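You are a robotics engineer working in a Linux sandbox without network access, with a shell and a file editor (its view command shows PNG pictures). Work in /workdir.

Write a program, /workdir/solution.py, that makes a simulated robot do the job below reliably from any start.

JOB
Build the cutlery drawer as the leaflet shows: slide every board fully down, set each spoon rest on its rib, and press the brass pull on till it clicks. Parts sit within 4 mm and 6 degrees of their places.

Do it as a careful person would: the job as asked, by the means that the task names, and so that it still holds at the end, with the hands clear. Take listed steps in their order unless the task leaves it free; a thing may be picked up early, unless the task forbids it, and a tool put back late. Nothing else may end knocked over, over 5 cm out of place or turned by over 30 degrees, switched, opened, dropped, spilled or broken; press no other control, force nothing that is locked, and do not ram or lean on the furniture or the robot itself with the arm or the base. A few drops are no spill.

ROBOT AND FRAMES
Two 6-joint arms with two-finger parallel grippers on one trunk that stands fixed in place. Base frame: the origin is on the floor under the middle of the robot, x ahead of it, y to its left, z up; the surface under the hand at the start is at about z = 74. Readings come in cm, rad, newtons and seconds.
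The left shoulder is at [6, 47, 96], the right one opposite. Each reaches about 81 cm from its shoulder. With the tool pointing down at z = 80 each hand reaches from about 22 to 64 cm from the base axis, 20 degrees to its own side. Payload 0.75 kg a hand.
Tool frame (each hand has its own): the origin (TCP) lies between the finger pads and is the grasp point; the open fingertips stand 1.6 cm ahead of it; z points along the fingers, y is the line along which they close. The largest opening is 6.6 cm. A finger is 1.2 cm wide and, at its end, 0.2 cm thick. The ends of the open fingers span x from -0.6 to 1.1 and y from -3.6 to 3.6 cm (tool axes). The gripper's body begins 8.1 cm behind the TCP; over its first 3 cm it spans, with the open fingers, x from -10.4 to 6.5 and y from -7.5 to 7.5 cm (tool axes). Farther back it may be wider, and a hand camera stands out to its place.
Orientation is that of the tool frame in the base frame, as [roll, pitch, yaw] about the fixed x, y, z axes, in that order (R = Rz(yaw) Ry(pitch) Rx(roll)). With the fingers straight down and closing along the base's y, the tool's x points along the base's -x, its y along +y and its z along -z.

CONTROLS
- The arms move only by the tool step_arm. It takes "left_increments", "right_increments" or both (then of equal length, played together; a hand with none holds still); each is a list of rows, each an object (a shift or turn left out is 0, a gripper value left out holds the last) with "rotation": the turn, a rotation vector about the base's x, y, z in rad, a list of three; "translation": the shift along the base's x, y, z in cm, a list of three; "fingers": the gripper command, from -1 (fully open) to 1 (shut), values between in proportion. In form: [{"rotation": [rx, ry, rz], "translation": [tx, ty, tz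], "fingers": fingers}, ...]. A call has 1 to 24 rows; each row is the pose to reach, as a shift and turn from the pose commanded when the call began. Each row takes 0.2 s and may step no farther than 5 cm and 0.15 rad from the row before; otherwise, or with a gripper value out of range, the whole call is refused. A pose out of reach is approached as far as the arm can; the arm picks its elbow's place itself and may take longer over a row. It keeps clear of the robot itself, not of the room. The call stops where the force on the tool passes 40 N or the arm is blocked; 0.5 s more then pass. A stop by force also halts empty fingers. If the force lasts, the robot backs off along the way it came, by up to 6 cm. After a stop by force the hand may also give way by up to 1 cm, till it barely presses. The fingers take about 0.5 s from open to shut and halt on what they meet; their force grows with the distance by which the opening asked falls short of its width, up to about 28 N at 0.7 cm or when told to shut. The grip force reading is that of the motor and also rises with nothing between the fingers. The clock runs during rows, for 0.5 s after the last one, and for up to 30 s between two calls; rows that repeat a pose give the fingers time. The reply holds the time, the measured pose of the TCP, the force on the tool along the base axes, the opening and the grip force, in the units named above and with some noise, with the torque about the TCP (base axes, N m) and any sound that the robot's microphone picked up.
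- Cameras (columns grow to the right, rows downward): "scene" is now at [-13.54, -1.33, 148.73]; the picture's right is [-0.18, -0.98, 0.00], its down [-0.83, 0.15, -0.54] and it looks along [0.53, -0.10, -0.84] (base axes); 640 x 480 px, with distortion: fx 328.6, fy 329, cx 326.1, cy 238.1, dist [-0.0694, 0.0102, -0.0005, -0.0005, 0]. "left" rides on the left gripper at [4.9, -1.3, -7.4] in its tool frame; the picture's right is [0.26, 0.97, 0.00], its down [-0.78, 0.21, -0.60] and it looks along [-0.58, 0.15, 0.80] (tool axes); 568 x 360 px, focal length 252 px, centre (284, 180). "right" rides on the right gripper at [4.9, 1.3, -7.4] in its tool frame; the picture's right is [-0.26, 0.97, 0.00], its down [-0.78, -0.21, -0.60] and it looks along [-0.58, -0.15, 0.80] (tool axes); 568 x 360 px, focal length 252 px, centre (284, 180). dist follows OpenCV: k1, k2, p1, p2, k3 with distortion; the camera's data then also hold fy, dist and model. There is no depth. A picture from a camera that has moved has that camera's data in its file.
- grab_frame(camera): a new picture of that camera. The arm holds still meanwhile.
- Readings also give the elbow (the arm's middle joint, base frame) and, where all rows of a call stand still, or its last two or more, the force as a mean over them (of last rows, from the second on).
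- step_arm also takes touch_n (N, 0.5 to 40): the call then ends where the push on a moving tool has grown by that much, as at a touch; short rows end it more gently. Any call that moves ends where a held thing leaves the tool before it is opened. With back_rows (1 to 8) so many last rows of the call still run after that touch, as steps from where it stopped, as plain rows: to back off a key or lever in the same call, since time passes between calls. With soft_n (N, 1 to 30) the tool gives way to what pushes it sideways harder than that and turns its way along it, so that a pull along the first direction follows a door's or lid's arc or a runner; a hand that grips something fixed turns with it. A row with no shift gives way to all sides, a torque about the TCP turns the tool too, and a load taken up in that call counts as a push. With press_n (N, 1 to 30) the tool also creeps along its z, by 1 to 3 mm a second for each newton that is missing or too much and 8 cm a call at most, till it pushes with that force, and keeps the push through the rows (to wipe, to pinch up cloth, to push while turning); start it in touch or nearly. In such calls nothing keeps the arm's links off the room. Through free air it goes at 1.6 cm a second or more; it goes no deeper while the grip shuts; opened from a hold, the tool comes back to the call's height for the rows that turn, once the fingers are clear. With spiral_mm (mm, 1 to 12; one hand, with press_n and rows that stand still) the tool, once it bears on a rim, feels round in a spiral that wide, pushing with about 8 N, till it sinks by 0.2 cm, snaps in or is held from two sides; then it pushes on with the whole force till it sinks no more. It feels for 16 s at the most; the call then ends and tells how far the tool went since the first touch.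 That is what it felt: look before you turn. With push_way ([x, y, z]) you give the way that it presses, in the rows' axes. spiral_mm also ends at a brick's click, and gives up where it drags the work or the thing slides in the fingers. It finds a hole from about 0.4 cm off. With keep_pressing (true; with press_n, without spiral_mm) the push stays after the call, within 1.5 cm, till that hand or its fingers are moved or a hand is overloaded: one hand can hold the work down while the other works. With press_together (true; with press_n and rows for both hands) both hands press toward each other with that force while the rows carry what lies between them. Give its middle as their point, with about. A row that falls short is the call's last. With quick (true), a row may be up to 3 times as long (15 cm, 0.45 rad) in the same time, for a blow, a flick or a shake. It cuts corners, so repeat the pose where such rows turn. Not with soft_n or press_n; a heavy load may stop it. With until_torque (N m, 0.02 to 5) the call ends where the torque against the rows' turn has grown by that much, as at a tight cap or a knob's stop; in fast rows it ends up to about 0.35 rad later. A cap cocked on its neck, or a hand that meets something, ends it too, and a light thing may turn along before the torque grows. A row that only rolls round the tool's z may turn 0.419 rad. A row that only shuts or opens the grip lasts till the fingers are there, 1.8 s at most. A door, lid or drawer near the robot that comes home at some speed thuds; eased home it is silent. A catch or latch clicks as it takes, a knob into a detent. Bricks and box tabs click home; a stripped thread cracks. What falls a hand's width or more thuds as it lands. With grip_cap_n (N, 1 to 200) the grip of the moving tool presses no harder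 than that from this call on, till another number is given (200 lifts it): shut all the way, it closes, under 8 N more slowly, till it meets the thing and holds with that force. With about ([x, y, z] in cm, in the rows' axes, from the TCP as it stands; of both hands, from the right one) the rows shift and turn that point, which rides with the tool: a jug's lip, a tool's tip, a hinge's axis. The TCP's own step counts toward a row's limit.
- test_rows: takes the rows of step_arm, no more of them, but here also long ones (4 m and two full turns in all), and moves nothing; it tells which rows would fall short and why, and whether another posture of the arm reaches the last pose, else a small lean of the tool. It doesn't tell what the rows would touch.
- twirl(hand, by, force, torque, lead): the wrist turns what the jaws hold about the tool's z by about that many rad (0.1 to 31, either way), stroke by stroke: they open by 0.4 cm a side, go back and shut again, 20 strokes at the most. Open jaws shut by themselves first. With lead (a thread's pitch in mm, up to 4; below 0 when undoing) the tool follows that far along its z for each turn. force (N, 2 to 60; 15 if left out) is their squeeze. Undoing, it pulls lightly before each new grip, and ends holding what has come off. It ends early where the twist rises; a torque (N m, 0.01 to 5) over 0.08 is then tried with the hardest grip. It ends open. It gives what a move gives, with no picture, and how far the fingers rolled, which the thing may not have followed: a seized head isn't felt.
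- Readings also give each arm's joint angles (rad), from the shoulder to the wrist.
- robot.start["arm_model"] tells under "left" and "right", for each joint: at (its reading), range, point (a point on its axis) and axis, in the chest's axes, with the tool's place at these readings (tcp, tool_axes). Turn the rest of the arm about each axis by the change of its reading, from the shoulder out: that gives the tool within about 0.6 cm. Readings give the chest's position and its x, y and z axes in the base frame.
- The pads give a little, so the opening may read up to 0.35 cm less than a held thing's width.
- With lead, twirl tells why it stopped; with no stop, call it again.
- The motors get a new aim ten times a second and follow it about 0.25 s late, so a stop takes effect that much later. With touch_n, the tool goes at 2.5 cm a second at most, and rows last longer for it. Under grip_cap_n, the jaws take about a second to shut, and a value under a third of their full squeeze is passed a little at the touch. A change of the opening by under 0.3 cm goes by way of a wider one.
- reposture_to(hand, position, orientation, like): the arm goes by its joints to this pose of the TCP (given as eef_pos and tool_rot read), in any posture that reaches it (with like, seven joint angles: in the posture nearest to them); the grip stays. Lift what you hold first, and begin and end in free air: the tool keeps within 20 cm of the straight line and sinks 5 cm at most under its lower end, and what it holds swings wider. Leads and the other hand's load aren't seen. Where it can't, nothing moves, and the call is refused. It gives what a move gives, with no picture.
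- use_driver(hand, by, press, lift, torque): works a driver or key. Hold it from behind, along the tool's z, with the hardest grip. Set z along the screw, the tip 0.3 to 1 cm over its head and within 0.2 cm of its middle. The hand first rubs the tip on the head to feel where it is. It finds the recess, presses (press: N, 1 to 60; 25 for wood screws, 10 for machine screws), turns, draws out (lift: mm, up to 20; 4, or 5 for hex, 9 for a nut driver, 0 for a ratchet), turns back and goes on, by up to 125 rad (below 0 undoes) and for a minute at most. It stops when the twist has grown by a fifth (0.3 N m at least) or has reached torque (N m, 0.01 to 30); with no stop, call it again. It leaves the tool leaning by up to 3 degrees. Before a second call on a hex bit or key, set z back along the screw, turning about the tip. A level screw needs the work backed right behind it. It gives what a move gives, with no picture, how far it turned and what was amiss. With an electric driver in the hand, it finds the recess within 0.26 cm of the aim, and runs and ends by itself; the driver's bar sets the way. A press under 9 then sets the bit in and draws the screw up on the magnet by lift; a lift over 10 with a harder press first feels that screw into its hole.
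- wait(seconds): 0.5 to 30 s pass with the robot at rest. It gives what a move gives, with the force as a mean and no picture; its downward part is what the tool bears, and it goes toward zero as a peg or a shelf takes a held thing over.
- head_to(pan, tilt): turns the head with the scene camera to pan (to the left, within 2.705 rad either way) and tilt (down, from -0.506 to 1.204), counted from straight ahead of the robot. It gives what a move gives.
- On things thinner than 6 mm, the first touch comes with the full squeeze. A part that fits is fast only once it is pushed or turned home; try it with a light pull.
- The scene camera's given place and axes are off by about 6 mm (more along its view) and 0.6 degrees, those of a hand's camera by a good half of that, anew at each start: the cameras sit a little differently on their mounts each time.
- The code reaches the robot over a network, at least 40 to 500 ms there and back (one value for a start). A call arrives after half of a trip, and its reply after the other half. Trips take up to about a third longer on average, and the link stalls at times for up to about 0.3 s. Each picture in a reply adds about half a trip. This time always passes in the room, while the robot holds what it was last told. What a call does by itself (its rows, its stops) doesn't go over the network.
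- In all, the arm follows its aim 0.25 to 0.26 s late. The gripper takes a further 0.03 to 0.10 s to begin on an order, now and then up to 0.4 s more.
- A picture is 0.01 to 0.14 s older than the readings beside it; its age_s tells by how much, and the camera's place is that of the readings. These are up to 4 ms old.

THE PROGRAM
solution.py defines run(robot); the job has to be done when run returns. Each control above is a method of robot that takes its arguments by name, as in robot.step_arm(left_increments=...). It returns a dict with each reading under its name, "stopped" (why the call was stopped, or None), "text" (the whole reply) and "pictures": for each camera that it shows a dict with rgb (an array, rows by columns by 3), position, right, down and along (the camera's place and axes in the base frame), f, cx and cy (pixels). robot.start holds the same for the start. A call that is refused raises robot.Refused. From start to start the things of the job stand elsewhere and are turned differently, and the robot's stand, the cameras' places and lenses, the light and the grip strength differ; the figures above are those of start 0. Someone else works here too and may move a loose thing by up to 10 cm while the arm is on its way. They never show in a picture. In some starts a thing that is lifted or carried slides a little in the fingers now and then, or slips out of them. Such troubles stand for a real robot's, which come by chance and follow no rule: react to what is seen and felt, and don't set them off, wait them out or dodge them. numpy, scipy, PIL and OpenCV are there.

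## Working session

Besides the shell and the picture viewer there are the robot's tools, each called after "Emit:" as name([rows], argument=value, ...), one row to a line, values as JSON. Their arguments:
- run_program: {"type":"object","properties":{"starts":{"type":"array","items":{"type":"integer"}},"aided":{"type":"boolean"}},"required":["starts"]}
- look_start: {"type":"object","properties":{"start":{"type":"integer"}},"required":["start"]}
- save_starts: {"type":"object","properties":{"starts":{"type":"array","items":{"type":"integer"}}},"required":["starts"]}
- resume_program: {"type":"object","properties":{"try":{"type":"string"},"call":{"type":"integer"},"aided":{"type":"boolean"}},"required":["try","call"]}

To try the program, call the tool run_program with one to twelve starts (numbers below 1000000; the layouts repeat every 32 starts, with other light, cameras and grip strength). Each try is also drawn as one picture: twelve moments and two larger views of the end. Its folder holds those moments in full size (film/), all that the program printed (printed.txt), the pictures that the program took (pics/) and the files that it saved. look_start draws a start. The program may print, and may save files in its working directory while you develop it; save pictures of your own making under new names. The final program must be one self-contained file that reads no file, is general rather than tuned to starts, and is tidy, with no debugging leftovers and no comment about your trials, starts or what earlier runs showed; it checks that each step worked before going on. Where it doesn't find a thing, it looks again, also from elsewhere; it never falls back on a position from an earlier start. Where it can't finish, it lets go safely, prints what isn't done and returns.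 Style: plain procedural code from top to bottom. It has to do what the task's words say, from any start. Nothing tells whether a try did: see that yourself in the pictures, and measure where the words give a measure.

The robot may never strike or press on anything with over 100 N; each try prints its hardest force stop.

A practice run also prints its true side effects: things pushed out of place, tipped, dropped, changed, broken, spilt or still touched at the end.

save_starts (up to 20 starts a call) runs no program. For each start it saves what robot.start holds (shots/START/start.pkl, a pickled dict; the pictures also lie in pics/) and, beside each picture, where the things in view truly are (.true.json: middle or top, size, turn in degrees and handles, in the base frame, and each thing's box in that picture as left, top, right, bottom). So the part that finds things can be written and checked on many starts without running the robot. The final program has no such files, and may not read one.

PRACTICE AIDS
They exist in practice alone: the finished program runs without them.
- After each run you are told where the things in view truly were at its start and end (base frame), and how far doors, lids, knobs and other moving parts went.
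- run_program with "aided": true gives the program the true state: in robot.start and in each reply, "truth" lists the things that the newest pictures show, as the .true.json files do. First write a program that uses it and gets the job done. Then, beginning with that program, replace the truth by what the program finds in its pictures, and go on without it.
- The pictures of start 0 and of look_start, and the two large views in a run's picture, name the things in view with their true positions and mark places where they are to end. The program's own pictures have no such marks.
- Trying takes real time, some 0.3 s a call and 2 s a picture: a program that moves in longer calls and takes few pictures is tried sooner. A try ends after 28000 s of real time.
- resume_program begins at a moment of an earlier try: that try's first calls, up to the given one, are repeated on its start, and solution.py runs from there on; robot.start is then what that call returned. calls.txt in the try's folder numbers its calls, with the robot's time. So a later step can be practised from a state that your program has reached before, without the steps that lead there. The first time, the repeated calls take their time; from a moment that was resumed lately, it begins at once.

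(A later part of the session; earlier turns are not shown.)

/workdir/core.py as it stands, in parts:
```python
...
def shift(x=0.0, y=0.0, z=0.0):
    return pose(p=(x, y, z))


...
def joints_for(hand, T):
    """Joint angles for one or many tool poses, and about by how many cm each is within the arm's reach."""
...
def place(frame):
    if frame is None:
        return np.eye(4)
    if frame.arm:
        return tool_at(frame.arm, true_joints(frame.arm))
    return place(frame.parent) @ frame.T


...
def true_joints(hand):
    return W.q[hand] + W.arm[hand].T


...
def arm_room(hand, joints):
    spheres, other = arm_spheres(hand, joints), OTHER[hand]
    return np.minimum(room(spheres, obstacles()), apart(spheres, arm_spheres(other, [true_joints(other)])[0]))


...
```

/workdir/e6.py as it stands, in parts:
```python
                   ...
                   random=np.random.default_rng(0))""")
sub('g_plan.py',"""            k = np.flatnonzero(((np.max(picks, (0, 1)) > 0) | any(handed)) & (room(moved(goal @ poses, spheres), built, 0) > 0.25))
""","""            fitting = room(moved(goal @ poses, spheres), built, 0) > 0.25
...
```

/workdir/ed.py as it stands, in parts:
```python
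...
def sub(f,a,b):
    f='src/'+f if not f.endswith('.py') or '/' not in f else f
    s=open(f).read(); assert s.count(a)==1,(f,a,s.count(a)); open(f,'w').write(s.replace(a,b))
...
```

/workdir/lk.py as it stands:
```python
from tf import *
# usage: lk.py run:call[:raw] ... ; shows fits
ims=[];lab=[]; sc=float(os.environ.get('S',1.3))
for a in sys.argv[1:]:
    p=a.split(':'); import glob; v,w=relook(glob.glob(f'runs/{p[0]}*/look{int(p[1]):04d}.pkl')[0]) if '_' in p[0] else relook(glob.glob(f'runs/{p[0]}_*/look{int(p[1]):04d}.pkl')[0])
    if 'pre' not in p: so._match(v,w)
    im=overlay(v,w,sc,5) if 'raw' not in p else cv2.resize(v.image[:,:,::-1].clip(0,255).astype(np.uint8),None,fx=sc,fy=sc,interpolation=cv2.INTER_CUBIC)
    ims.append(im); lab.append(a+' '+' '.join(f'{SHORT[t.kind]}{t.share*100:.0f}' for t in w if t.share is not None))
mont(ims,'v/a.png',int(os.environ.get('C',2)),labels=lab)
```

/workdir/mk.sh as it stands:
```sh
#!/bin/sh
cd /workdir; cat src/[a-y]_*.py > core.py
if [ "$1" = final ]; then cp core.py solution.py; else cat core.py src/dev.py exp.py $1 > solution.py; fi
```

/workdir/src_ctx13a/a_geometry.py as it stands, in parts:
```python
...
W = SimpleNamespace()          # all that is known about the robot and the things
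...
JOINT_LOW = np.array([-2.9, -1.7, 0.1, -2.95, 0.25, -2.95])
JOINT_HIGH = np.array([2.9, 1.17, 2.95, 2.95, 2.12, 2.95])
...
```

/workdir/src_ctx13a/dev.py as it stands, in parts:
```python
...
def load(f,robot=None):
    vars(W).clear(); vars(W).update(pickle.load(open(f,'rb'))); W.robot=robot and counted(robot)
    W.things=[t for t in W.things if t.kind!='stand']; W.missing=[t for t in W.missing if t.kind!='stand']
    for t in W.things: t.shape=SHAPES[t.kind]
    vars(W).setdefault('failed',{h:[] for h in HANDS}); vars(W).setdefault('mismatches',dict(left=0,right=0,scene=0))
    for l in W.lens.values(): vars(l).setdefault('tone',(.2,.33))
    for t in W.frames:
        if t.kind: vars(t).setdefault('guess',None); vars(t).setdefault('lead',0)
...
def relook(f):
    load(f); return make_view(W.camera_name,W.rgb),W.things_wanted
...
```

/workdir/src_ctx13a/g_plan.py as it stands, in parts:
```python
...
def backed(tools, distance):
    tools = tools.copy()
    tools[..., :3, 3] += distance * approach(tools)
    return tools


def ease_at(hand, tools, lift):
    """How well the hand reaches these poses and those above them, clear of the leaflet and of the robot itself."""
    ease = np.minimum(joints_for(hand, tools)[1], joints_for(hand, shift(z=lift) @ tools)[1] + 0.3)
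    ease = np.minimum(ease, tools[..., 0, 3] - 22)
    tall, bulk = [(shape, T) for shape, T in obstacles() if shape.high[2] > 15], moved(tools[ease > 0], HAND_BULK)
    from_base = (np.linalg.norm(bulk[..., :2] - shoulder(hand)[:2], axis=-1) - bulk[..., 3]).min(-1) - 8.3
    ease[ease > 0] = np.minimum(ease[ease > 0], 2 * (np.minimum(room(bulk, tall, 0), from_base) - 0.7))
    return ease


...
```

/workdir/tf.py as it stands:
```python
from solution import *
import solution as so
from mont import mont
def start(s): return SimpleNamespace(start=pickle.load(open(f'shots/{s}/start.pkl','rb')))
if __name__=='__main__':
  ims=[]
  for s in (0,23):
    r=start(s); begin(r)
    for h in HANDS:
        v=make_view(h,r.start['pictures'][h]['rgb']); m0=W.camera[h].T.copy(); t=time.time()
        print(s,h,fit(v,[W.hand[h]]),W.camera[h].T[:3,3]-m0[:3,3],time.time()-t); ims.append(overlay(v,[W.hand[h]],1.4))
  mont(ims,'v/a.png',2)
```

```bash
cd /workdir; cat src/f_motion.py; sed -n '/CHECKPOINT k9/,/CHECKPOINT k10/p' runs/042_start330/log.txt | grep STOP | cut -c200-; sed -n 585,596p runs/042_start330/calls.txt | cut -c1-250
```

```text
# ------------------------------------------------------------------ room to move
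# Hands, arms and loads are sets of spheres (x, y, z, radius); the things are boxes.

def hand_spheres(hand, opening):
    spheres = [(5.9, 1.5 * MIRROR[hand], -8, 1.7)] + [(x, 0, -12.6, 3.0) for x in (-4, -6.3, -8.6)]
    spheres += [(x, y, -9.5, 1.8) for x in (-1.1, 1.3) for y in np.linspace(-6, 6, 6)]
    spheres += [(0, 0, z, 3.7) for z in (-13, -17, -21)]
    for back in (0.15, 0.5, 0.95, 1.5, 2.2, 3.0, 4.0, 5.2, 6.6, 8.2):
        radius = 0.1 + 0.17 * back
        for x in np.linspace(radius - 0.35 - 0.33 * min(back, 7), 0.8 + 0.21 * back - radius, 3):
            spheres += [(x, s * (opening / 2 + 0.09 * back + radius), 1.62 - back, radius) for s in (-1, 1)]
    return np.array(spheres)


def moved(T, spheres):
    """The spheres at one or many poses."""
    points = spheres[:, :3] @ np.swapaxes(T[..., :3, :3], -1, -2) + T[..., None, :3, 3]
    return np.concatenate([points, np.broadcast_to(spheres[:, 3:], points.shape[:-1] + (1,))], -1)


def arm_spheres(hand, joints):
    """Spheres of the arm, the hand and what it holds, for a list of postures."""
    riding, load = hand_spheres(hand, W.opening[hand]), W.held[hand]
    if load:
        riding = np.vstack([riding, np.pad(carry(load.T, load.shape.outline), ((0, 0), (0, 1)))])
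    tool, elbow, wrist = [np.array(x) for x in zip(*[links(hand, q)[:3] for q in joints])]
    limbs = [a + (elbow - a) * share for a in (wrist, shoulder(hand)) for share in np.linspace(0.15, 1, 6)]
    return np.concatenate([moved(tool, riding), np.pad(np.stack(limbs, 1), ((0, 0), (0, 0), (0, 1)), constant_values=4.5)], 1)


def box_distance(points, low, high):
    beyond = np.maximum(low - points, points - high)
    return np.sqrt((np.maximum(beyond, 0) ** 2).sum(-1)) + np.minimum(beyond.max(-1), 0)


def obstacles(but=()):
    standing = [thing for thing in W.things if thing not in but and thing not in W.held.values()]
    return [(thing.shape, place(thing)) for thing in standing] + [(PLATE, np.eye(4)), (MAST, np.eye(4))]


def room(spheres, things, floor=TABLE_Z):
    """For each set of spheres, its least distance from the table and from the things."""
    points, radius = spheres[..., :3], spheres[..., 3]
    gap = points[..., 2] - floor
    for shape, T in things:
        local = (points - T[:3, 3]) @ T[:3, :3]
        distance = box_distance(local, shape.low, shape.high)
        near = distance - radius < 3
        distance[near] = box_distance(local[near][:, None], shape.boxes[:, :, 0], shape.boxes[:, :, 1]).min(1)
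        gap = np.minimum(gap, distance)
    return (gap - radius).min(-1)


def apart(spheres, others):
    """For each set of spheres, its least distance from the others; an arm's place is less sure than a thing's."""
    others = others[(others[:, 3] > 1) | (np.arange(len(others)) % 3 == 0)]
    return np.array([(cdist(s[:, :3], others[:, :3]) - s[:, 3:] - others[:, 3]).min() for s in spheres]) - 1.5


def arm_room(hand, joints):
    spheres, other = arm_spheres(hand, joints), OTHER[hand]
    return np.minimum(room(spheres, obstacles()), apart(spheres, arm_spheres(other, [true_joints(other)])[0]))


# ------------------------------------------------------------------ moving

def finger_command(opening):
    return float(np.clip(1 - opening / 3.3, -1, 1))


def step(hand, rows, **options):
    read(W.robot.step_arm(**{hand + '_increments': rows}, **options))
    return not W.reply['stopped'] and 'out of reach' not in W.reply['text']


def send(hand, aims, opening=None, **options):
    """Commands the tool through these poses, a row or more for each. Tells whether it ran to the end."""
    poses = [W.aim[hand]]
    for T in aims:
        start, way = poses[-1], offset(poses[-1], T)
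        count = int(max(np.linalg.norm(way[:3]) / 4.5, np.linalg.norm(way[3:]) / 0.135)) + 1
        poses += [between(start, T, (k + 1) / count) for k in range(count)]
    poses = poses[1:]
    while poses:
        start, rows = W.aim[hand], []
        for T in poses[:24]:
            turn = rotvec(T[:3, :3] @ start[:3, :3].T)
            if np.linalg.norm(turn) > 1.5:
                break
            rows.append({'translation': (T[:3, 3] - start[:3, 3]).tolist(), 'rotation': turn.tolist()})
            if opening is not None:
                rows[-1]['fingers'] = finger_command(opening)
        if not step(hand, rows, **options):
            W.aim[hand] = tool_at(hand, W.q[hand] + W.friction[hand][:, 0])
            return False
        W.aim[hand], poses = poses[len(rows) - 1], poses[len(rows):]
    return True


def learn_friction(hand, behind, direction, distance):
    """Takes in by how much the joints that have just moved are behind their commands."""
    drift = np.stack([np.full(6, 0.015), DEAD_BAND / 4], 1) ** 2 * (distance + 0.005)
    cov, H = W.friction_cov[hand] + drift[:, None] * np.eye(2), np.stack([np.abs(direction), direction], 1)
    reach = (cov @ H[:, :, None])[..., 0]
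    gain = reach / ((reach * H).sum(1) + 0.0015 ** 2)[:, None]
    W.friction[hand] += gain * np.clip(behind - (W.friction[hand] * H).sum(1), -0.03, 0.03)[:, None]
    W.friction[hand][:, 1] = W.friction[hand][:, 1].clip(DEAD_BAND / 3, DEAD_BAND * 2)
    W.friction_cov[hand] = cov - gain[:, :, None] * reach[:, None]


def drive(hand, path, opening=None, free=True):
    """Leads the joints along the path, with commands that allow for their sag and friction; in free air it learns these.

    Small steps of the command are followed only roughly, so it ends with a twitch of the last joint. After that
    the big joints are relieved, or they would creep on."""
    (sag, band), start, path = W.friction[hand].T, W.q[hand], np.array(path) - W.arm[hand].T
    path = np.vstack([path, path[-1], path[-1] + [0, 0, 0, 0, 0, 0.03], path[-1]])
    lead, commands = np.zeros(6), []
    for before, goal in zip(np.vstack([start, path]), path):
        lead = np.clip(lead + 6 * (goal - before), -band, band)
        commands.append(goal + sag + lead)
    if not send(hand, [tool_at(hand, q) for q in commands + [commands[-1] - lead * [1, 1, 1, 0, 0, 0]]], opening):
        return False
    gone = W.q[hand] - start
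    direction = np.where(np.abs(lead) > 0.95 * band, np.sign(lead), np.sign(gone) * (np.abs(gone) > 0.003))
    learn_friction(hand, commands[-1] - W.q[hand], direction * free, np.linalg.norm(gone))
    return True


def paced(hand, corners, pace):
    """Postures, one a row, along straight joint moves between the corners, easing in and out."""
    dense = np.vstack([np.linspace(a, b, 12, endpoint=False) for a, b in zip(corners, corners[1:])] + [corners[-1]])
    tools = [tool_at(hand, q) for q in dense]
    steps = np.array([offset(a, b) for a, b in zip(tools, tools[1:])])
    length = np.r_[0, np.cumsum(np.max([np.linalg.norm(steps[:, :3], axis=1) / 4, np.linalg.norm(steps[:, 3:], axis=1) / 0.125,
                                        np.abs(np.diff(dense, axis=0)).max(1) / 0.14], 0) + 1e-9)]
    count = int(length[-1] / pace) + 3
    speed = np.minimum(np.minimum(np.arange(count) + 1, count - np.arange(count)), 3.0)
    return np.array([np.interp(np.cumsum(speed) / speed.sum() * length[-1], length, joint) for joint in dense.T]).T


def raised(q, angle):
    return np.clip(q + angle * np.array([0, -1, 0, 0, np.cos(q[3]), 0]), JOINT_LOW, JOINT_HIGH)


def above(hand, T, height):
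    """A posture with the hand about this high over T."""
    straight = max([z for z in np.linspace(0, height, 8) if joints_for(hand, shift(z=z) @ T)[1] > 0], default=0)
    return raised(joints_for(hand, shift(z=straight) @ T)[0], (height - straight) / 50)


def in_the_clear(hand, postures, ends):
    """Which postures keep their distance; near the ends of a way they need not keep more than these do."""
    needed = np.min([np.abs(postures - q).max(1) * 6 + gap - 0.3 for q, gap in ends], 0)
    return arm_room(hand, postures) > np.minimum(needed, 2.5)


def route(hand, goal):
    """Corners of a joint path to the goal that keeps clear of everything, or None."""
    start = true_joints(hand)
    ends = list(zip((start, goal), arm_room(hand, [start, goal])))
    if ends[1][1] < 0:
        return None
    stops = [raised(q, angle) for q in (start, goal) for angle in (0.1, 0.25, 0.45)] + [PARKED]
    stops += [above(hand, tool_at(hand, q), height) for q in (start, goal) for height in (4, 9)]
    for q in (start, goal, (start + goal) / 2):
        stops += [raised(q + W.random.normal(size=6) * [0.25, 0.15, 0.3, 0.2, 0.3, 0.5], 0.2) for _ in range(14)]
    stops = np.array(stops)
    stops = np.vstack([start, goal, stops[in_the_clear(hand, stops, ends)]])
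    length, tested = cdist(stops, stops, w=[2, 3, 2, 1, 1, 0.5]) + 0.1, set()
    for _ in range(120):
        before, path = dijkstra(length, indices=0, return_predecessors=True)[1], [1]
        while before[path[0]] >= 0:
            path.insert(0, before[path[0]])
        for leg in sorted(set(zip(path, path[1:])) - tested):
            if not in_the_clear(hand, paced(hand, stops[list(leg)], 0.5), ends).all():
                length[leg] = length[leg[::-1]] = 0
                break
            tested.add(leg)
        else:
            return stops[path] if len(path) > 1 else None
    return None


def travel(hand, goal, opening=None):
    """Takes the arm to a posture, sending the other one away if it is in the way."""
    if np.abs(goal - true_joints(hand)).max() < 0.03:
        return True
    corners, other = route(hand, goal), OTHER[hand]
    if corners is None and not W.held[other] and route(other, PARKED) is not None:
        park(other)
        corners = route(hand, goal)
    return corners is not None and drive(hand, paced(hand, corners, 0.75 if W.held[hand] else 1.0), opening)


def park(hand):
    """Takes the arm out of the way. There the robot is told the pose outright, so that its command is known exactly."""
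    if np.abs(PARKED - true_joints(hand)).max() > 0.1 and travel(hand, PARKED):
        T = tool_at(hand, PARKED)
        angles = np.array([np.arctan2(T[2, 1], T[2, 2]), -np.arcsin(T[2, 0]), yaw_of(T)])
        read(W.robot.reposture_to(hand=hand, position=T[:3, 3].tolist(), orientation=angles.tolist(),
                                  like=np.insert(PARKED, 2, 0).tolist()))
        W.aim[hand], W.friction[hand][:, 0] = T, SAG


def joints_to(hand, frame, T, q=None):
    """The posture, near the present one, that brings the hand or what it holds to T."""
    return joints_near(hand, T @ inv(place_in(frame, W.arm[hand])), true_joints(hand) if q is None else q)


def line(hand, frame, T, stride):
    """Postures that take the hand or what it holds straight to T, by about stride a row."""
    start, path = place(frame), [true_joints(hand)]
    way = offset(start, T)
    count = int(max(np.linalg.norm(way[:3]), 20 * np.linalg.norm(way[3:])) / stride) + 1
    for k in range(count):
        path.append(joints_to(hand, frame, between(start, T, (k + 1) / count), path[-1]))
    return path[1:]


def glide(hand, frame, T, stride=1.0, opening=None, free=True):
    return drive(hand, line(hand, frame, T, stride), opening, free)


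def settle(hand, frame, T, tolerance, tries=4):
    """Brings the hand or what it holds to T within the tolerance. Where it can, it uses the wrist, which sticks least."""
    for _ in range(tries):
        now, q = place(frame), true_joints(hand)
        miss = offset(now, T) / tolerance
        if np.abs(miss).max() < 1:
            return True
        J = np.kron(np.eye(2), now[:3, :3].T) @ joint_twists(hand, q, now[:3, 3]) / tolerance[:, None]
        turn = np.linalg.lstsq(J[:, 3:], miss, rcond=None)[0]
        if np.abs(miss - J[:, 3:] @ turn).max() < 0.85:
            drive(hand, [q + np.r_[0, 0, 0, turn]])
        else:
            drive(hand, line(hand, frame, T, 0.5))
    return np.abs(offset(place(frame), T) / tolerance).max() < 1


def set_fingers(hand, opening):
    step(hand, [{'fingers': finger_command(opening)}] * 2)


 approached as far as the arm can: row 4 (row 4: joint 2, 5 at its end (1 is at the shoulder); short by 1.8 cm and 0.087 rad)']
 approached as far as the arm can: row 5 (row 5: joint 2, 5 at its end (1 is at the shoulder); short by 1.0 cm and 0.07 rad)']
 approached as far as the arm can: row 4 (row 4: joint 2, 5 at its end (1 is at the shoulder); short by 1.3 cm and 0.07 rad)']
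585 1433.0 s grab_frame
586 1446.3 s step_arm
587 1449.2 s step_arm
588 1449.3 s grab_frame
589 1451.2 s step_arm
590 1452.7 s step_arm
591 1454.0 s step_arm
592 1454.2 s grab_frame
593 1458.4 s step_arm
594 1459.9 s step_arm
595 1462.5 s step_arm
596 1462.7 s grab_frame
```

```bash
cd /workdir; rm -f v/a.png; S=1.2 C=2 python lk.py 042_start330:588 042_start330:592:raw
```

```text
(no output)
```

View /workdir/v/a.png

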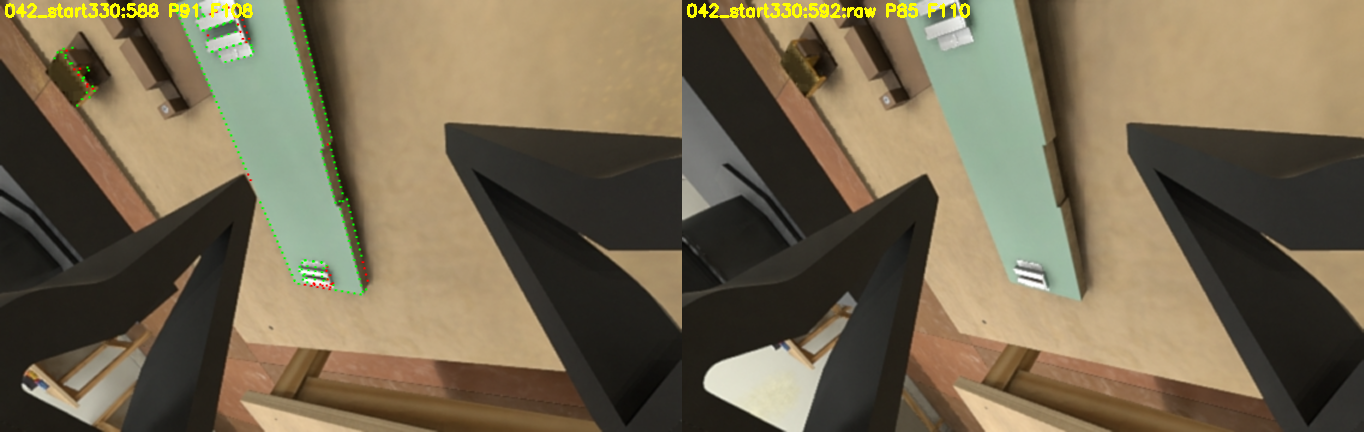

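```bash
cd /workdir; cat > t124.py <<'E'
from tf import *
for c in (588,592,596):
    v,w=relook(f'runs/042_start330/look{c:04d}.pkl'); print(c,W.q['right'],W.reply['right_force'],place(W.hand['right'])[:3,3],place(W.hand['right'])[:3,2], 'room',arm_room('right',[true_joints('right')]))
print(JOINT_LOW,JOINT_HIGH)
E
python t124.py; sed -n 60,175p src/a_geometry.py
```

```text
588 [-0.09  1.13  0.32  0.21  2.04  1.74] [11.8, -0.8, -2.1] [ 58.35 -48.16  88.89] [-0.34  0.23 -0.91] room [9.12]
592 [-0.09  1.17  0.32  0.23  2.13  1.78] [-12.8, 1.3, -0.5] [ 56.28 -47.71  87.64] [-0.45  0.26 -0.85] room [8.95]
596 [-0.09  1.08  0.81  0.2   2.1   1.7 ] [-7.9, 1.7, -3.2] [ 48.53 -47.36  82.71] [-0.74  0.25 -0.62] room [1.81]
[-2.9  -1.7   0.1  -2.95  0.25 -2.95] [2.9  1.17 2.95 2.95 2.12 2.95]
def flat(x, y, yaw, z=TABLE_Z):
    return pose(rot_z(yaw), (x, y, z))


def inv(T):
    return pose(T[:3, :3].T, -T[:3, :3].T @ T[:3, 3])


def carry(T, points):
    return np.asarray(points, float) @ T[:3, :3].T + T[:3, 3]


def nudge(step):
    return pose(rot(step[3:]), step[:3])


def offset(A, B):
    """Shift and turn that lead from pose A to pose B, in the axes of A."""
    D = inv(A) @ B
    return np.r_[D[:3, 3], rotvec(D[:3, :3])]


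def between(A, B, share):
    return A @ nudge(offset(A, B) * share)


def yaw_of(T):
    return np.arctan2(T[1, 0], T[0, 0])


def wrap(angle):
    return (angle + np.pi) % (2 * np.pi) - np.pi


def adjoint(T):
    """Turns a small shift and turn in the axes of T into a twist about the base's origin."""
    R, A = T[:3, :3], np.zeros((6, 6))
    A[:3, :3] = A[3:, 3:] = R
    A[:3, 3:] = np.cross(T[:3, 3], R.T).T
    return A


def spread(cm, degrees):
    return np.r_[np.broadcast_to(cm, 3), np.radians(np.broadcast_to(degrees, 3))]


# ------------------------------------------------------------------ the arms

MIRROR = {'left': -1, 'right': 1}
UPPER_ARM, ELBOW_KINK, FOREARM, WRIST_TO_TCP = np.hypot(30, 6), np.arctan2(6, 30), 30.0, 20.0
LONGEST = 59.9                 # shoulder to wrist, short of a straight elbow
JOINT_LOW = np.array([-2.9, -1.7, 0.1, -2.95, 0.25, -2.95])
JOINT_HIGH = np.array([2.9, 1.17, 2.95, 2.95, 2.12, 2.95])
DEAD_BAND = np.array([5, 12, 9, 1.5, 1, 5]) / 1000                 # what friction holds back
SAG = np.array([0, -21, -10, 0, 0, 0]) / 1000                       # how far the commands lie off, for the weight
STIFFNESS = np.array([40, 150, 130, 25, 100, 15]) * 100            # N cm for a rad
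PARKED = np.array([-0.1, -0.3, 1.7, 0, 1.5, 0])


def shoulder(hand):
    return np.array([6.0, -47.0 * MIRROR[hand], 96.0])


def links(hand, q):
    """Tool pose, elbow, wrist, and the axis of each joint."""
    s = MIRROR[hand]
    turret = rot_z(s * q[0])
    elbow = shoulder(hand) + turret @ rot_y(q[1] + ELBOW_KINK)[:, 2] * UPPER_ARM
    forearm = turret @ rot_y(q[1] + q[2])
    wrist = elbow + forearm[:, 2] * FOREARM
    rolled = forearm @ rot_z(s * q[3])
    R = rolled @ rot_y(q[4]) @ rot_z(s * q[5])
    axes = np.array([s * UP, turret[:, 1], turret[:, 1], s * forearm[:, 2], rolled[:, 1], s * R[:, 2]])
    return pose(R, wrist + R[:, 2] * WRIST_TO_TCP), elbow, wrist, axes


def tool_at(hand, q):
    return links(hand, q)[0]


def joint_twists(hand, q, about=(0, 0, 0)):
    """Motion of the tool at the point given, for a small turn of each joint."""
    _, elbow, wrist, axes = links(hand, q)
    pivots = np.array([shoulder(hand)] * 2 + [elbow] + [wrist] * 3) - about
    return np.vstack([np.cross(pivots, axes).T, axes.T])


def joints_for(hand, T):
    """Joint angles for one or many tool poses, and about by how many cm each is within the arm's reach."""
    s = MIRROR[hand]
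    wrist = T[..., :3, 3] - T[..., :3, 2] * WRIST_TO_TCP - shoulder(hand)
    far, out = np.linalg.norm(wrist, axis=-1), np.hypot(wrist[..., 0], wrist[..., 1])
    waist = np.arctan2(wrist[..., 1], wrist[..., 0])
    bend = np.arccos(np.clip((far ** 2 - UPPER_ARM ** 2 - FOREARM ** 2) / (2 * UPPER_ARM * FOREARM), -1, 1))
    lean = np.arctan2(out, wrist[..., 2]) - np.arctan2(FOREARM * np.sin(bend), UPPER_ARM + FOREARM * np.cos(bend))
    cw, sw, cp, sp = [f(angle)[..., None] for angle in (waist, lean + bend) for f in (np.cos, np.sin)]
    outward, sideways = cw * T[..., 0, :3] + sw * T[..., 1, :3], cw * T[..., 1, :3] - sw * T[..., 0, :3]
    across, ahead = cp * outward - sp * T[..., 2, :3], sp * outward + cp * T[..., 2, :3]
    q = np.stack([s * waist, lean - ELBOW_KINK, bend + ELBOW_KINK, s * np.arctan2(sideways[..., 2], across[..., 2]),
                  np.arccos(np.clip(ahead[..., 2], -1, 1)), s * np.arctan2(ahead[..., 1], -ahead[..., 0])], -1)
    spare = 20 * np.minimum(q - JOINT_LOW, JOINT_HIGH - q).min(-1)
    return q, np.minimum(np.minimum(LONGEST - far, out - 12), spare)


def joints_near(hand, T, q):
    """Joint angles close to q that bring the tool to T, or as near as they can."""
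    weight = np.array([1, 1, 1, 20, 20, 20.0])
    for _ in range(4):
        now = tool_at(hand, q)
        J = joint_twists(hand, q, now[:3, 3]) * weight[:, None]
        miss = np.r_[T[:3, 3] - now[:3, 3], rotvec(T[:3, :3] @ now[:3, :3].T)] * weight
        q = q + np.linalg.solve(J.T @ J + 0.5 * np.eye(6), J.T @ miss)
        q[2] = max(q[2], ELBOW_KINK + 0.12)
    return q
```

```bash
cd /workdir; grep -h STOP runs/03[78]_*/log.txt runs/04*/log.txt | sed -E 's/^\[[0-9]+\] //; s/row [0-9]+//g; s/short by.*//; s/approached as far as the arm can//' | cut -c1-190 | sort | uniq -c | sort -rn | head -20; python - <<'E'
import pickle
s=pickle.load(open('/workdir/shots/0/start.pkl','rb'))
for j in s['arm_model']['right']['joints'] if 'joints' in s['arm_model']['right'] else s['arm_model']['right']: print(j)
E
grep -n "glide(\|drive(\|line(" src/[g-y]_*.py | grep -E "if |all\(|any\(|return|and " 
```

```text
     10 STOP None ['right hand out of reach, :  (: joint 2 at its end (1 is at the shoulder); 
      5 STOP stopped in  (right hand): the held thing left the tool; the commanded pose is now the measured one []
      5 STOP None ['right hand out of reach, :  (: joint 6 at its end (1 is at the shoulder); 
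      3 STOP stopped in  (right hand): the force on the tool passed its limit at 40 N (the readings are from after the stop); the commanded pose is now the measured one ['right hand out of reach, : 
      1 STOP stopped in  (right hand): the force on the tool passed its limit at 44 N (the readings are from after the stop); the commanded pose is now the measured one []
      1 STOP stopped in  (left hand): the held thing left the tool; the commanded pose is now the measured one []
      1 STOP None ['right hand out of reach, :  (: the arm is stretched; 
      1 STOP None ['left hand out of reach, :  (: joint 5 at its end (1 is at the shoulder); 
      1 STOP None ["right hand out of reach, :  (: the arm would meet the robot's body; 
      1 STOP None ["left hand out of reach, :  (: the arm would meet the robot's body; 
at
range
point
axis
slides
tcp
tool_axes
src/h_skills.py:114:    dragged = all(glide(hand, part, T, 0.8, free=False) and holds(hand) for T in way.path)
src/h_skills.py:139:    glide(hand, W.hand[hand], place(W.hand[hand]) @ shift(z=-3.5 if lying else -1.5), 0.5)
src/h_skills.py:209:        if joints_for(hand, T)[1] < -0.2 or not glide(hand, W.hand[hand], T, 0.8, free=False):
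```

```bash
cd /workdir; python - <<'E'
import pickle
s=pickle.load(open('/workdir/shots/0/start.pkl','rb'))
print(s['arm_model']['right']['range'])
E
grep STOP runs/03[78]_*/log.txt | cut -c1-200; cat src/i_seat.py
```

```text
[[-3.05433, 3.05433], [-1.81514, 1.22173], [0.0, 0.0], [0.03491, 3.10669], [-3.05433, 3.05433], [-1.8326, 2.19911], [-3.05433, 3.05433]]
runs/037_start43/log.txt:[539] STOP None ['left hand out of reach, approached as far as the arm can: row 10 (row 10: joint 5 at its end (1 is at the shoulder); short by 1.2 cm and 0.035 rad)']
runs/037_start7/log.txt:[252] STOP stopped in row 10 (right hand): the held thing left the tool; the commanded pose is now the measured one []
runs/038_start210/log.txt:[1757] STOP None ["left hand out of reach, approached as far as the arm can: row 9 (row 9: the arm would meet the robot's body; short by 1.7 cm and 0.14 rad)"]
runs/038_start215/log.txt:[172] STOP stopped in row 9 (left hand): the held thing left the tool; the commanded pose is now the measured one []
# ------------------------------------------------------------------ leading a part to its seat

GUIDES = {'long divider': 'end board', 'cross divider': 'long divider', 'spoon rest': 'long divider'}


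def seated(kind):
    return [thing for thing in W.things if thing.kind == kind and thing.seat is not None]


def seat_pose(way):
    """Where the part has to end; the parts that hold it may lie a little off their own seats."""
    kind, goal = way.part.kind, way.goal.copy()
    if kind == 'pull':
        return place(seated('front')[0]) @ inv(SEATS['front'][0]) @ goal
    if kind in GUIDES:
        guides, marks = seated(GUIDES[kind]), [(-9, 0, 3), (9, 0, 3)]
        points = np.vstack([carry(guide.T, marks) for guide in guides])
        meant = np.vstack([carry(SEATS[guide.kind][guide.seat], marks) for guide in guides])
        slope, aside = np.polyfit(meant[:, 0], (points - meant)[:, 1], 1)
        goal[1, 3] += (aside + slope * goal[0, 3]) * min((10.6 - abs(goal[1, 3])) / 5.1, 1)
        goal = goal @ pose(rot_z(slope * (kind == 'long divider')))
    return place(W.shell) @ goal


def standoff(way):
    """How far along and across the part comes down beside its seat, so as to pass the tabs or a wall."""
    if way.part.kind == 'spoon rest' and abs(way.goal[1, 3]) > LONG_Y[2]:
        return -0.45 * np.sign(way.goal[1, 3] * way.goal[1, 0]), 0
    return 0, -0.7 * (way.part.kind == 'front')


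def misfit(way):
    """Shift and turn of the part from its seat; the shift along it is taken a little above its lower edge."""
    miss = offset(seat_pose(way), place(way.part))
    return miss + [1.2 * miss[4], 0, 0, 0, 0, 0]


def end_heights(way):
    half = way.part.shape.high[0]
    return carry(inv(seat_pose(way)) @ place(way.part), [(-half, 0, 0), (half, 0, 0)])[:, 2]


def gauge(way, touched=0.0, own=False):
    """Looks at the held part. If it has touched, it may have turned in the fingers and pushed the others."""
    allow_motion(way.part, touched)
    for thing in in_shell():
        allow_motion(thing, touched * (0.1 if thing is W.shell else 0.3))
    for camera in (way.hand, OTHER[way.hand])[1 - own:]:
        look(camera, [way.part] + in_shell())


def joint_moves(way, moves):
    """Turns of the joints for moves (along, across, up, turn) of the part. Sideways only the wrist moves: the rest sticks."""
    hand, T, q = way.hand, place(way.part), true_joints(way.hand)
    J = np.kron(np.eye(2), rot_z(-yaw_of(T))) @ joint_twists(hand, q, carry(T, (0, 0, 1.2)))
    joints, moves = np.zeros((4, 6)), np.array(moves)
    joints[[0, 1, 3], 3:] = np.linalg.inv(J[[0, 1, 5], 3:]).T
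    drop = min(moves[:, 2].min(), -0.3)
    joints[2] = (joints_to(hand, way.part, shift(z=drop) @ T) - q) / drop
    return moves @ joints


def trim(way, moves):
    drive(way.hand, true_joints(way.hand) + joint_moves(way, moves), free=False)


def ramp(move, count):
    return np.outer(np.arange(1, count + 1) / count, move)


def wave(count, period):
    return np.sin(2 * np.pi * np.arange(1, count + 1) / period)


def lower(way, height, stride=0.4, free=False, aside=(0, 0)):
    """Takes the part squarely to this height over its seat."""
    glide(way.hand, way.part, seat_pose(way) @ shift(*aside, height), stride, free=free)


def hover(way, height, aside):
    """Brings the part, from above, squarely to this height over its seat."""
    for _ in range(3):
        miss = misfit(way) - [*aside, height, 0, 0, 0]
        if (np.abs(miss) < spread((0.35, 0.35, 0.45), (1.5, min(8 / way.part.shape.high[0], 1.5), 3))).all():
            break
        if miss[2] < 0.6:
            lower(way, height + 0.9, 0.4, True, aside)
        lower(way, height, 0.25, True, aside)
        gauge(way)


def sink(way, level, swings, aside=(0, 0)):
    """Lowers the part slowly past a level at which it may catch, swinging it by so much along, across and at its ends."""
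    top, (along, across, ends), count = min(level + 0.3, misfit(way)[2]), swings, 36
    start = np.r_[aside, top, 0] - misfit(way)[[0, 1, 2, 5]]
    rows = start + np.c_[along * wave(count, 18), across * wave(count, 12), np.linspace(0, level - 0.45 - top, count),
                         ends / way.part.shape.high[0] * wave(count, 12)]
    trim(way, np.vstack([ramp(start, int(abs(start[2]) / 0.2) + 2), rows, rows[-1] + ramp([0, 0, -0.45, 0], 4)]))
    gauge(way, 1)
    return end_heights(way).max() < level - 0.45


def centre(way, tolerance):
    """Sets a part midway between the ends of its play."""
    for _ in range(3):
        miss = misfit(way)[0]
        if abs(miss) < tolerance:
            break
        trim(way, ramp([-miss, 0, 0, 0], 2))
        gauge(way, 0.2)


def view_afresh(way):
    """Looks at the held part from another side, and from yet others till it is seen."""
    for touched in (0, 1, 2):
        watch(OTHER[way.hand], way.part, anew=True)
        gauge(way, touched, own=True)
        if is_seen(way.part):
            break


def withdraw(way, height):
    """Takes the part up to this height over its seat for another try."""
    glide(way.hand, way.part, shift(z=height - end_heights(way).min()) @ place(way.part), 0.4)
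    gauge(way, 0.7)


# ------------------------------------------------------------------ putting each kind of part in

def enter(way, level, aside):
    """Lowers both ends of a board past the mouths of their grooves."""
    half = way.part.shape.high[0]
    sink(way, level, (0, 0, 0.25), aside)
    for _ in range(3):
        heights, miss = end_heights(way) - level, misfit(way)
        side = np.sign(heights[0] - heights[1])
        astray = miss[1] + side * half * miss[5]
        if heights.max() < -0.5 or heights.min() > -0.35 or heights.min() < -0.2 * half or abs(astray) > 0.3:
            break
        swing = 0.15 / half * wave(24, 12) - miss[5] / 2
        pushed = ramp([0.15 * side - miss[0], -astray / 2, 0, 0], 6)[np.arange(24).clip(0, 5)]
        trim(way, pushed + np.c_[np.linspace(0, 0.1 * side, 24), -side * half * swing, np.linspace(0, -0.4, 24), swing])
        gauge(way, 1)
    return end_heights(way).max() < level - 0.5


def slide_down(way, height):
    """Takes a board that has entered its grooves down to this height. Tells whether it has come there."""
    lower(way, min(end_heights(way).min() - 0.3, ENTRY[way.part.kind] - 2), 0.25)
    gauge(way, 0.7)
    for limit in (1.1, 2.5, 3.5):
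        if end_heights(way).max() > ENTRY[way.part.kind] - limit:
            return False
        lower(way, height)
        gauge(way, 0.5, own=True)
        if end_heights(way).max() < height + 0.6:
            return abs(misfit(way)[1]) < 0.35
    return False


def put_board(way, aside):
    if not enter(way, ENTRY[way.part.kind], aside) or not slide_down(way, 0.55):
        return False
    centre(way, 0.045 if way.part.kind == 'long divider' else 0.07)
    trim(way, ramp([0, 0, -misfit(way)[2], 0], 4))
    return True


def put_cross(way, aside):
    """Into the grooves of the walls, then into the slots of the long dividers, then with its own slots over these."""
    if not enter(way, ENTRY[way.part.kind], aside):
        return False
    for level in (4.8, 2.4):
        for _ in range(2):
            if end_heights(way).min() > level + 0.9:
                lower(way, level + 0.5, 0.3)
            if end_heights(way).max() < level - 0.45 or sink(way, level, (0.2, 0.1, 0.05)):
                break
        else:
            return False
    lower(way, -0.2, 0.3)
    gauge(way, 0.5)
    return end_heights(way).max() < 0.5


def put_rest(way, aside):
    """In between the long dividers, then over its rib."""
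    if not sink(way, ENTRY['spoon rest'], (0.15, 0, 0), aside):
        return False
    lower(way, 1.4, 0.3)
    watch(OTHER[way.hand], way.part)
    gauge(way, 0.5, own=True)
    for attempt in range(4):
        if misfit(way)[2] > 2.5:
            break
        sink(way, 0.6, (0, 0.12, 0), aside * attempt)
        if misfit(way)[2] < 0.25:
            return True
        withdraw(way, 1.6)
    return False


def put_front(way, aside):
    """With its back against the tabs, then down till they are in its channels."""
    lower(way, ENTRY['front'] + 0.8, 0.25, aside=aside + [0, 0.05])
    gauge(way, 0.3)
    for push in (0.15, 0.25, 0.35):
        entered = sink(way, ENTRY['front'], (0.15, 0, 0.15), aside + [0, push])
        if entered or end_heights(way).min() < ENTRY['front'] - 1.3:
            break
    if not entered or abs(misfit(way)[1]) + abs(misfit(way)[5]) * 11 > 0.42:
        return False
    lower(way, 0, 0.25)
    gauge(way, 0.5, own=True)
    return end_heights(way).max() < 1.8 and abs(misfit(way)[1]) + abs(misfit(way)[5]) * 11 < 0.55


def put_pull(way, aside):
    """Its legs over the front's edge, then pressed on and rubbed to and fro till it clicks into its recess."""
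    clicks = W.clicks
    sink(way, ENTRY['pull'], (0, 0.1, 0), aside)
    for force in (5, 7, 9, 11):
        if W.clicks > clicks or misfit(way)[2] > ENTRY['pull'] - 0.15 or abs(misfit(way)[1]) > 0.3:
            break
        centre(way, 0.06)
        sways = [joint_moves(way, np.outer(wave(count, count), [width, 0, 0, 0])) for width, count in ((0.35, 14), (0.7, 20))]
        if W.clicks == clicks:
            press(way.hand, place(way.part)[:3, 3], misfit(way)[2], force, sways)
            gauge(way, 1, own=True)
    return W.clicks > clicks


PUT = {'end board': put_board, 'long divider': put_board, 'cross divider': put_cross, 'spoon rest': put_rest,
       'front': put_front, 'pull': put_pull}


def grip_will_do(way):
    """Whether the hand can take the part all the way to its seat, as it now lies in the fingers."""
    tool = seat_pose(way) @ inv(way.part.T)
    spheres = moved(tool, hand_spheres(way.hand, W.opening[way.hand]))
    return ease_at(way.hand, tool[None], ENTRY[way.part.kind] + 1)[0] > -0.7 and room(spheres[None], obstacles())[0] > -0.25


def put_in(way):
    level = ENTRY[way.part.kind]
    for attempt in range(6):
        if not holds(way.hand) or not is_seen(way.part) or not grip_will_do(way):
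            break
        hover(way, level + 1, standoff(way))
        if PUT[way.part.kind](way, W.random.normal(size=2) * 0.04 * min(attempt, 3)):
            return True
        withdraw(way, level + 1.8)
        if attempt % 2 or not is_seen(way.part):
            view_afresh(way)
    return False


def leave(way):
    """Lets go of the part where it is in the shell, and takes the hand away."""
    hand, part = way.hand, way.part
    part.seat, part.home = way.seat, inv(place(W.shell)) @ seat_pose(way)
    attach(part, W.shell)
    let_go(hand, GRIP_SPOTS[part.kind][3] + 1.1)
    lift(hand, max(8.7 - place_in(W.hand[hand], W.shell)[2, 3], 0) + 4)
    set_fingers(hand, 6.6)


def sits(way):
    """Checks from two sides that the part is all the way down; it may have dropped to its seat, or stayed where it was.

    Its shadow makes a dark spoon rest look higher than it is, so that one is compared with how it would look if it sat."""
    part, half = way.part, way.part.shape.high[0]
    for attempt in range(3):
        watch(OTHER[way.hand], part, attempt > 0)
        views, start, results = [take_view(hand) for hand in (way.hand, OTHER[way.hand])], snapshot(), []
        for T, firm in ((part.home, part.kind == 'spoon rest'), (part.T, False)):
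            restore(start)
            height, tilt = (0.06, 1) if firm else (0.3, min(12 / half, 4))
            put(part, W.shell, T, spread((0.12, 0.1, height), (1.5, tilt, min(5 / half, 2))))
            shares = []
            for view in views:
                match(view, in_shell())
                shares += [part.share] * (part.share is not None)
            results.append((np.mean(shares or 0), 0.08 * firm, snapshot()))
        part.share, _, state = max(results, key=lambda result: result[0] + result[1])
        restore(state)
        if is_seen(part):
            return end_heights(way).max() < 0.3 and (np.abs(misfit(way)) < spread(0.4, 6)).all()
    return False


def make_sure(way):
    """Presses on a part that has stayed too high. If it still doesn't sit, it counts as loose again."""
    part = way.part
    for force in (6, 14, None):
        if sits(way):
            return True
        heights = end_heights(way)
        if force is None or not is_seen(part) or heights.max() < 0.2 or np.abs(misfit(way)[:2]).max() > 0.5:
            break
        spot = np.clip((heights[1] - heights[0]) / heights.max(), -0.75, 0.75) * part.shape.high[0]
        poke(part, (spot, 0, part.shape.high[2]), heights.max(), force)
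    part.seat, part.sure = None, is_seen(part)
    return False


def bring(way):
    """Carries the part over its seat, and has the other hand look at it from two sides."""
    hand, part, level = way.hand, way.part, ENTRY[way.part.kind]
    T = seat_pose(way) @ shift(*standoff(way), level + 1) @ inv(part.T)
    if not grip_will_do(way) or not travel(hand, above(hand, T, max(3.5, 9.5 - level - way.goal[2, 3]))):
        return False
    allow_motion(part, 1.2)
    for attempt in range(3):
        if not holds(hand):
            return False
        watch(OTHER[hand], part, attempt > 0)
        gauge(way, 0.7 * attempt, own=attempt > 0)
        if (part.share or 0) > FOUND + 0.08:
            break
    W.shell.sure = shell_is_seen()
    if not is_seen(part) or not W.shell.sure:
        return False
    lower(way, level + 1.1, 0.4, True, standoff(way))
    view_afresh(way)
    return True
```

```bash
cd /workdir; cat t119.py; ls fall | wc -l; cat exp_drop.py
```

```text
from tf import *
import glob
tot={}; so.P=lambda *a:None
for f in sorted(glob.glob(f'fall/*_{sys.argv[1]}.pkl')):
    load(f); F=[t for t in W.things if t.kind=='front'][0]; t=time.time(); T=place(F); w=way_aside(F)
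    c=carry(T,F.shape.middle); tot[w is not None]=tot.get(w is not None,0)+1
    print(f[5:-4],int(f.split('start')[1].split('_')[0])%32,c.round(0),'top',round(np.degrees(np.arctan2(T[1,2],T[0,2]))),'tilt',round(np.degrees(np.arcsin(T[2,2]))),round(np.degrees(np.arcsin(T[2,0]))),None if w is None else (w.hand[0],w.grip[:3,3].round(0),round(np.degrees(np.arccos(min(1,w.skew[2,2])))),w.target[2,2].round(1),w.target[:2,3].round()),f'{time.time()-t:.0f}s',flush=True)
print(tot)
74




def front_state(tag):
    F=[t for t in W.things+W.missing if t.kind=='front'][0]; t=true_of(F)
    P('FRONT',tag,'est',carry(place(F),F.shape.middle).round(1),'up',place(F)[2,:3].round(2),'sure',F.sure,F in W.things,'true',t and (t['centre'],t['tilt']))
    return F
_take_up=take_up
def take_up(way):
    P('  shut',W.opening[way.hand],'grip',way.grip[:3,3].round(1),'skew',round(np.degrees(np.arccos(min(way.skew[2,2],1)))))
    r=_take_up(way); P('  taken',r,W.opening[way.hand],mm(offset(way.grip,inv(way.part.T))),way.part.share); return r
def run_front(robot):
    try:
        begin(robot); survey(); n=start_number()
        _oj=open_jobs
        globals()['open_jobs']=lambda: _oj()[-2:]
        F=front_state('start')
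        for trial in range(4):
            way=way_aside(F)
            if way is None or not pick(way): P('NO FIRST PICK'); empty('right'); take_stock(); continue
            h=way.hand; face=1
            others=obstacles(but=[F]); best=None
            for _ in range(1500):
                T=flat(W.random.uniform(W.table_edge+8,58),W.random.uniform(-58,-15),W.random.uniform(-np.pi,np.pi))
                lying=T@pose(rot_x(face*QUARTER),(0,-face*1,1)); tilted=shift(z=0.8)@T@pose(rot_x(face*0.45))
                e=ease_at(h,(tilted@inv(F.T))[None],3.5)[0]
                if e<1 or (face<0 and lying[0,2]>0.5): continue
                v=min(room(np.pad(carry(lying,F.shape.outline),((0,0),(0,1)))[None],others,0)[0],3)+min(e,3)/3
                if best is None or v>best[0]: best=(v,tilted)
            travel(h,above(h,best[1]@inv(F.T),4)); glide(h,F,best[1]); set_fingers(h,6.6)
            glide(h,W.hand[h],place(W.hand[h])@shift(z=-4)); empty(h)
            take_stock(); front_state(f'dropped face {face}'); save(f'd{trial}')
            for k in range(3):
                if F not in W.things: break
                if place(F)[2,2]>0.97: break
                way=way_aside(F)
                if way is None: P('NO WAY'); break
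                set_aside(way); front_state('set'); take_stock(); front_state('stock')
            ok=F in W.things and place(F)[2,2]>0.97
            P('RESULT',face,ok,'real',int(time.time()-W.t0))
            if not ok or time.time()-W.t0>900: break
    except Exception: P('CRASH',traceback.format_exc()); save('crash')

def part_state(tag,F):
    t=true_of(F)
    P('PART',tag,F.kind,'est',carry(place(F),F.shape.middle).round(1),'up',place(F)[2,:3].round(2),F.sure,F in W.things,'true',t and (t['centre'],t['tilt']))
class Enough(Exception): pass
def bring(way):
    h,part=way.hand,way.part
    P('GOT',part.kind,W.drops,'handed' if way.handed else '',mm(offset(way.grip,inv(part.T))),'real',int(time.time()-W.t0))
    W.drops+=1; W.setbacks=-1; W.dropped=part
    T=place(W.shell)@way.goal@shift(z=8)@inv(part.T); corners=route(h,above(h,T,4))
    path=paced(h,corners,0.75) if corners is not None else np.array([true_joints(h)]*20)
    n=min(W.random.integers(2,9),len(path)-3)
    drive(h,path[:n]); 
    send(h,[tool_at(h,q-W.arm[h].T+W.friction[h][:,0]) for q in path[n:n+3]],W.width[h]+0.8); set_fingers(h,0)
    P('DROP',part.kind,carry(place(part),part.shape.middle).round(1))
    return False
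_take_stock=take_stock
def take_stock():
    _take_stock()
    if getattr(W,'dropped',None):
        part_state('stock',W.dropped)
        if W.drops>=3 or time.time()-W.t0>1500: raise Enough()
def run(robot):
    n=start_number()
    if n<32: return run_front(robot)
    try:
        begin(robot); survey(); _oj=open_jobs
        for job in (n%3,3+2*(n%2),5-2*(n%2)):
            globals()['open_jobs']=lambda: [(k,s,[W.dropped] if W.dropped and W.dropped in W.things else [] if W.dropped else p) for k,s,p in _oj()[job:job+1]]
            W.drops,W.dropped,W.setbacks=0,None,0
            try: build(); P('GAVE UP',list(SEATS)[job]); save(f'g{job}')
            except Enough: pass
            if time.time()-W.t0>1400: break
    except Exception: P('CRASH',traceback.format_exc()); save('crash')
```

```bash
cd /workdir; python - <<'E'
from ed import *
sub('g_plan.py',"joints_for(hand, shift(z=lift) @ tools)[1] + 0.3)","joints_for(hand, backed(tools, lift))[1] + 0.3)")
E
./mk.sh; (OMP_NUM_THREADS=1 python t119.py u > /tmp/u.txt 2>&1 &) ; OMP_NUM_THREADS=1 python t119.py d > /tmp/d.txt 2>&1; sleep 5; tail -1 /tmp/u.txt /tmp/d.txt; grep None /tmp/u.txt /tmp/d.txt; grep -l "DROP [a-z]" runs/*/log.txt | sed 's/_start.*//' | uniq -c
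```

```text
/tmp/u.txt:032_start98_u 2 [ 71. -40.  77.] top 8 tilt 44 0 None 1s
/tmp/u.txt:034_start174_u 14 [ 42. -35.  77.] top 106 tilt 0 0 None 2s
/tmp/d.txt:032_start98_d 2 [ 61. -42.  75.] top -172 tilt 0 0 None 4s
      8 runs/037tail: option used in invalid context -- 1
```

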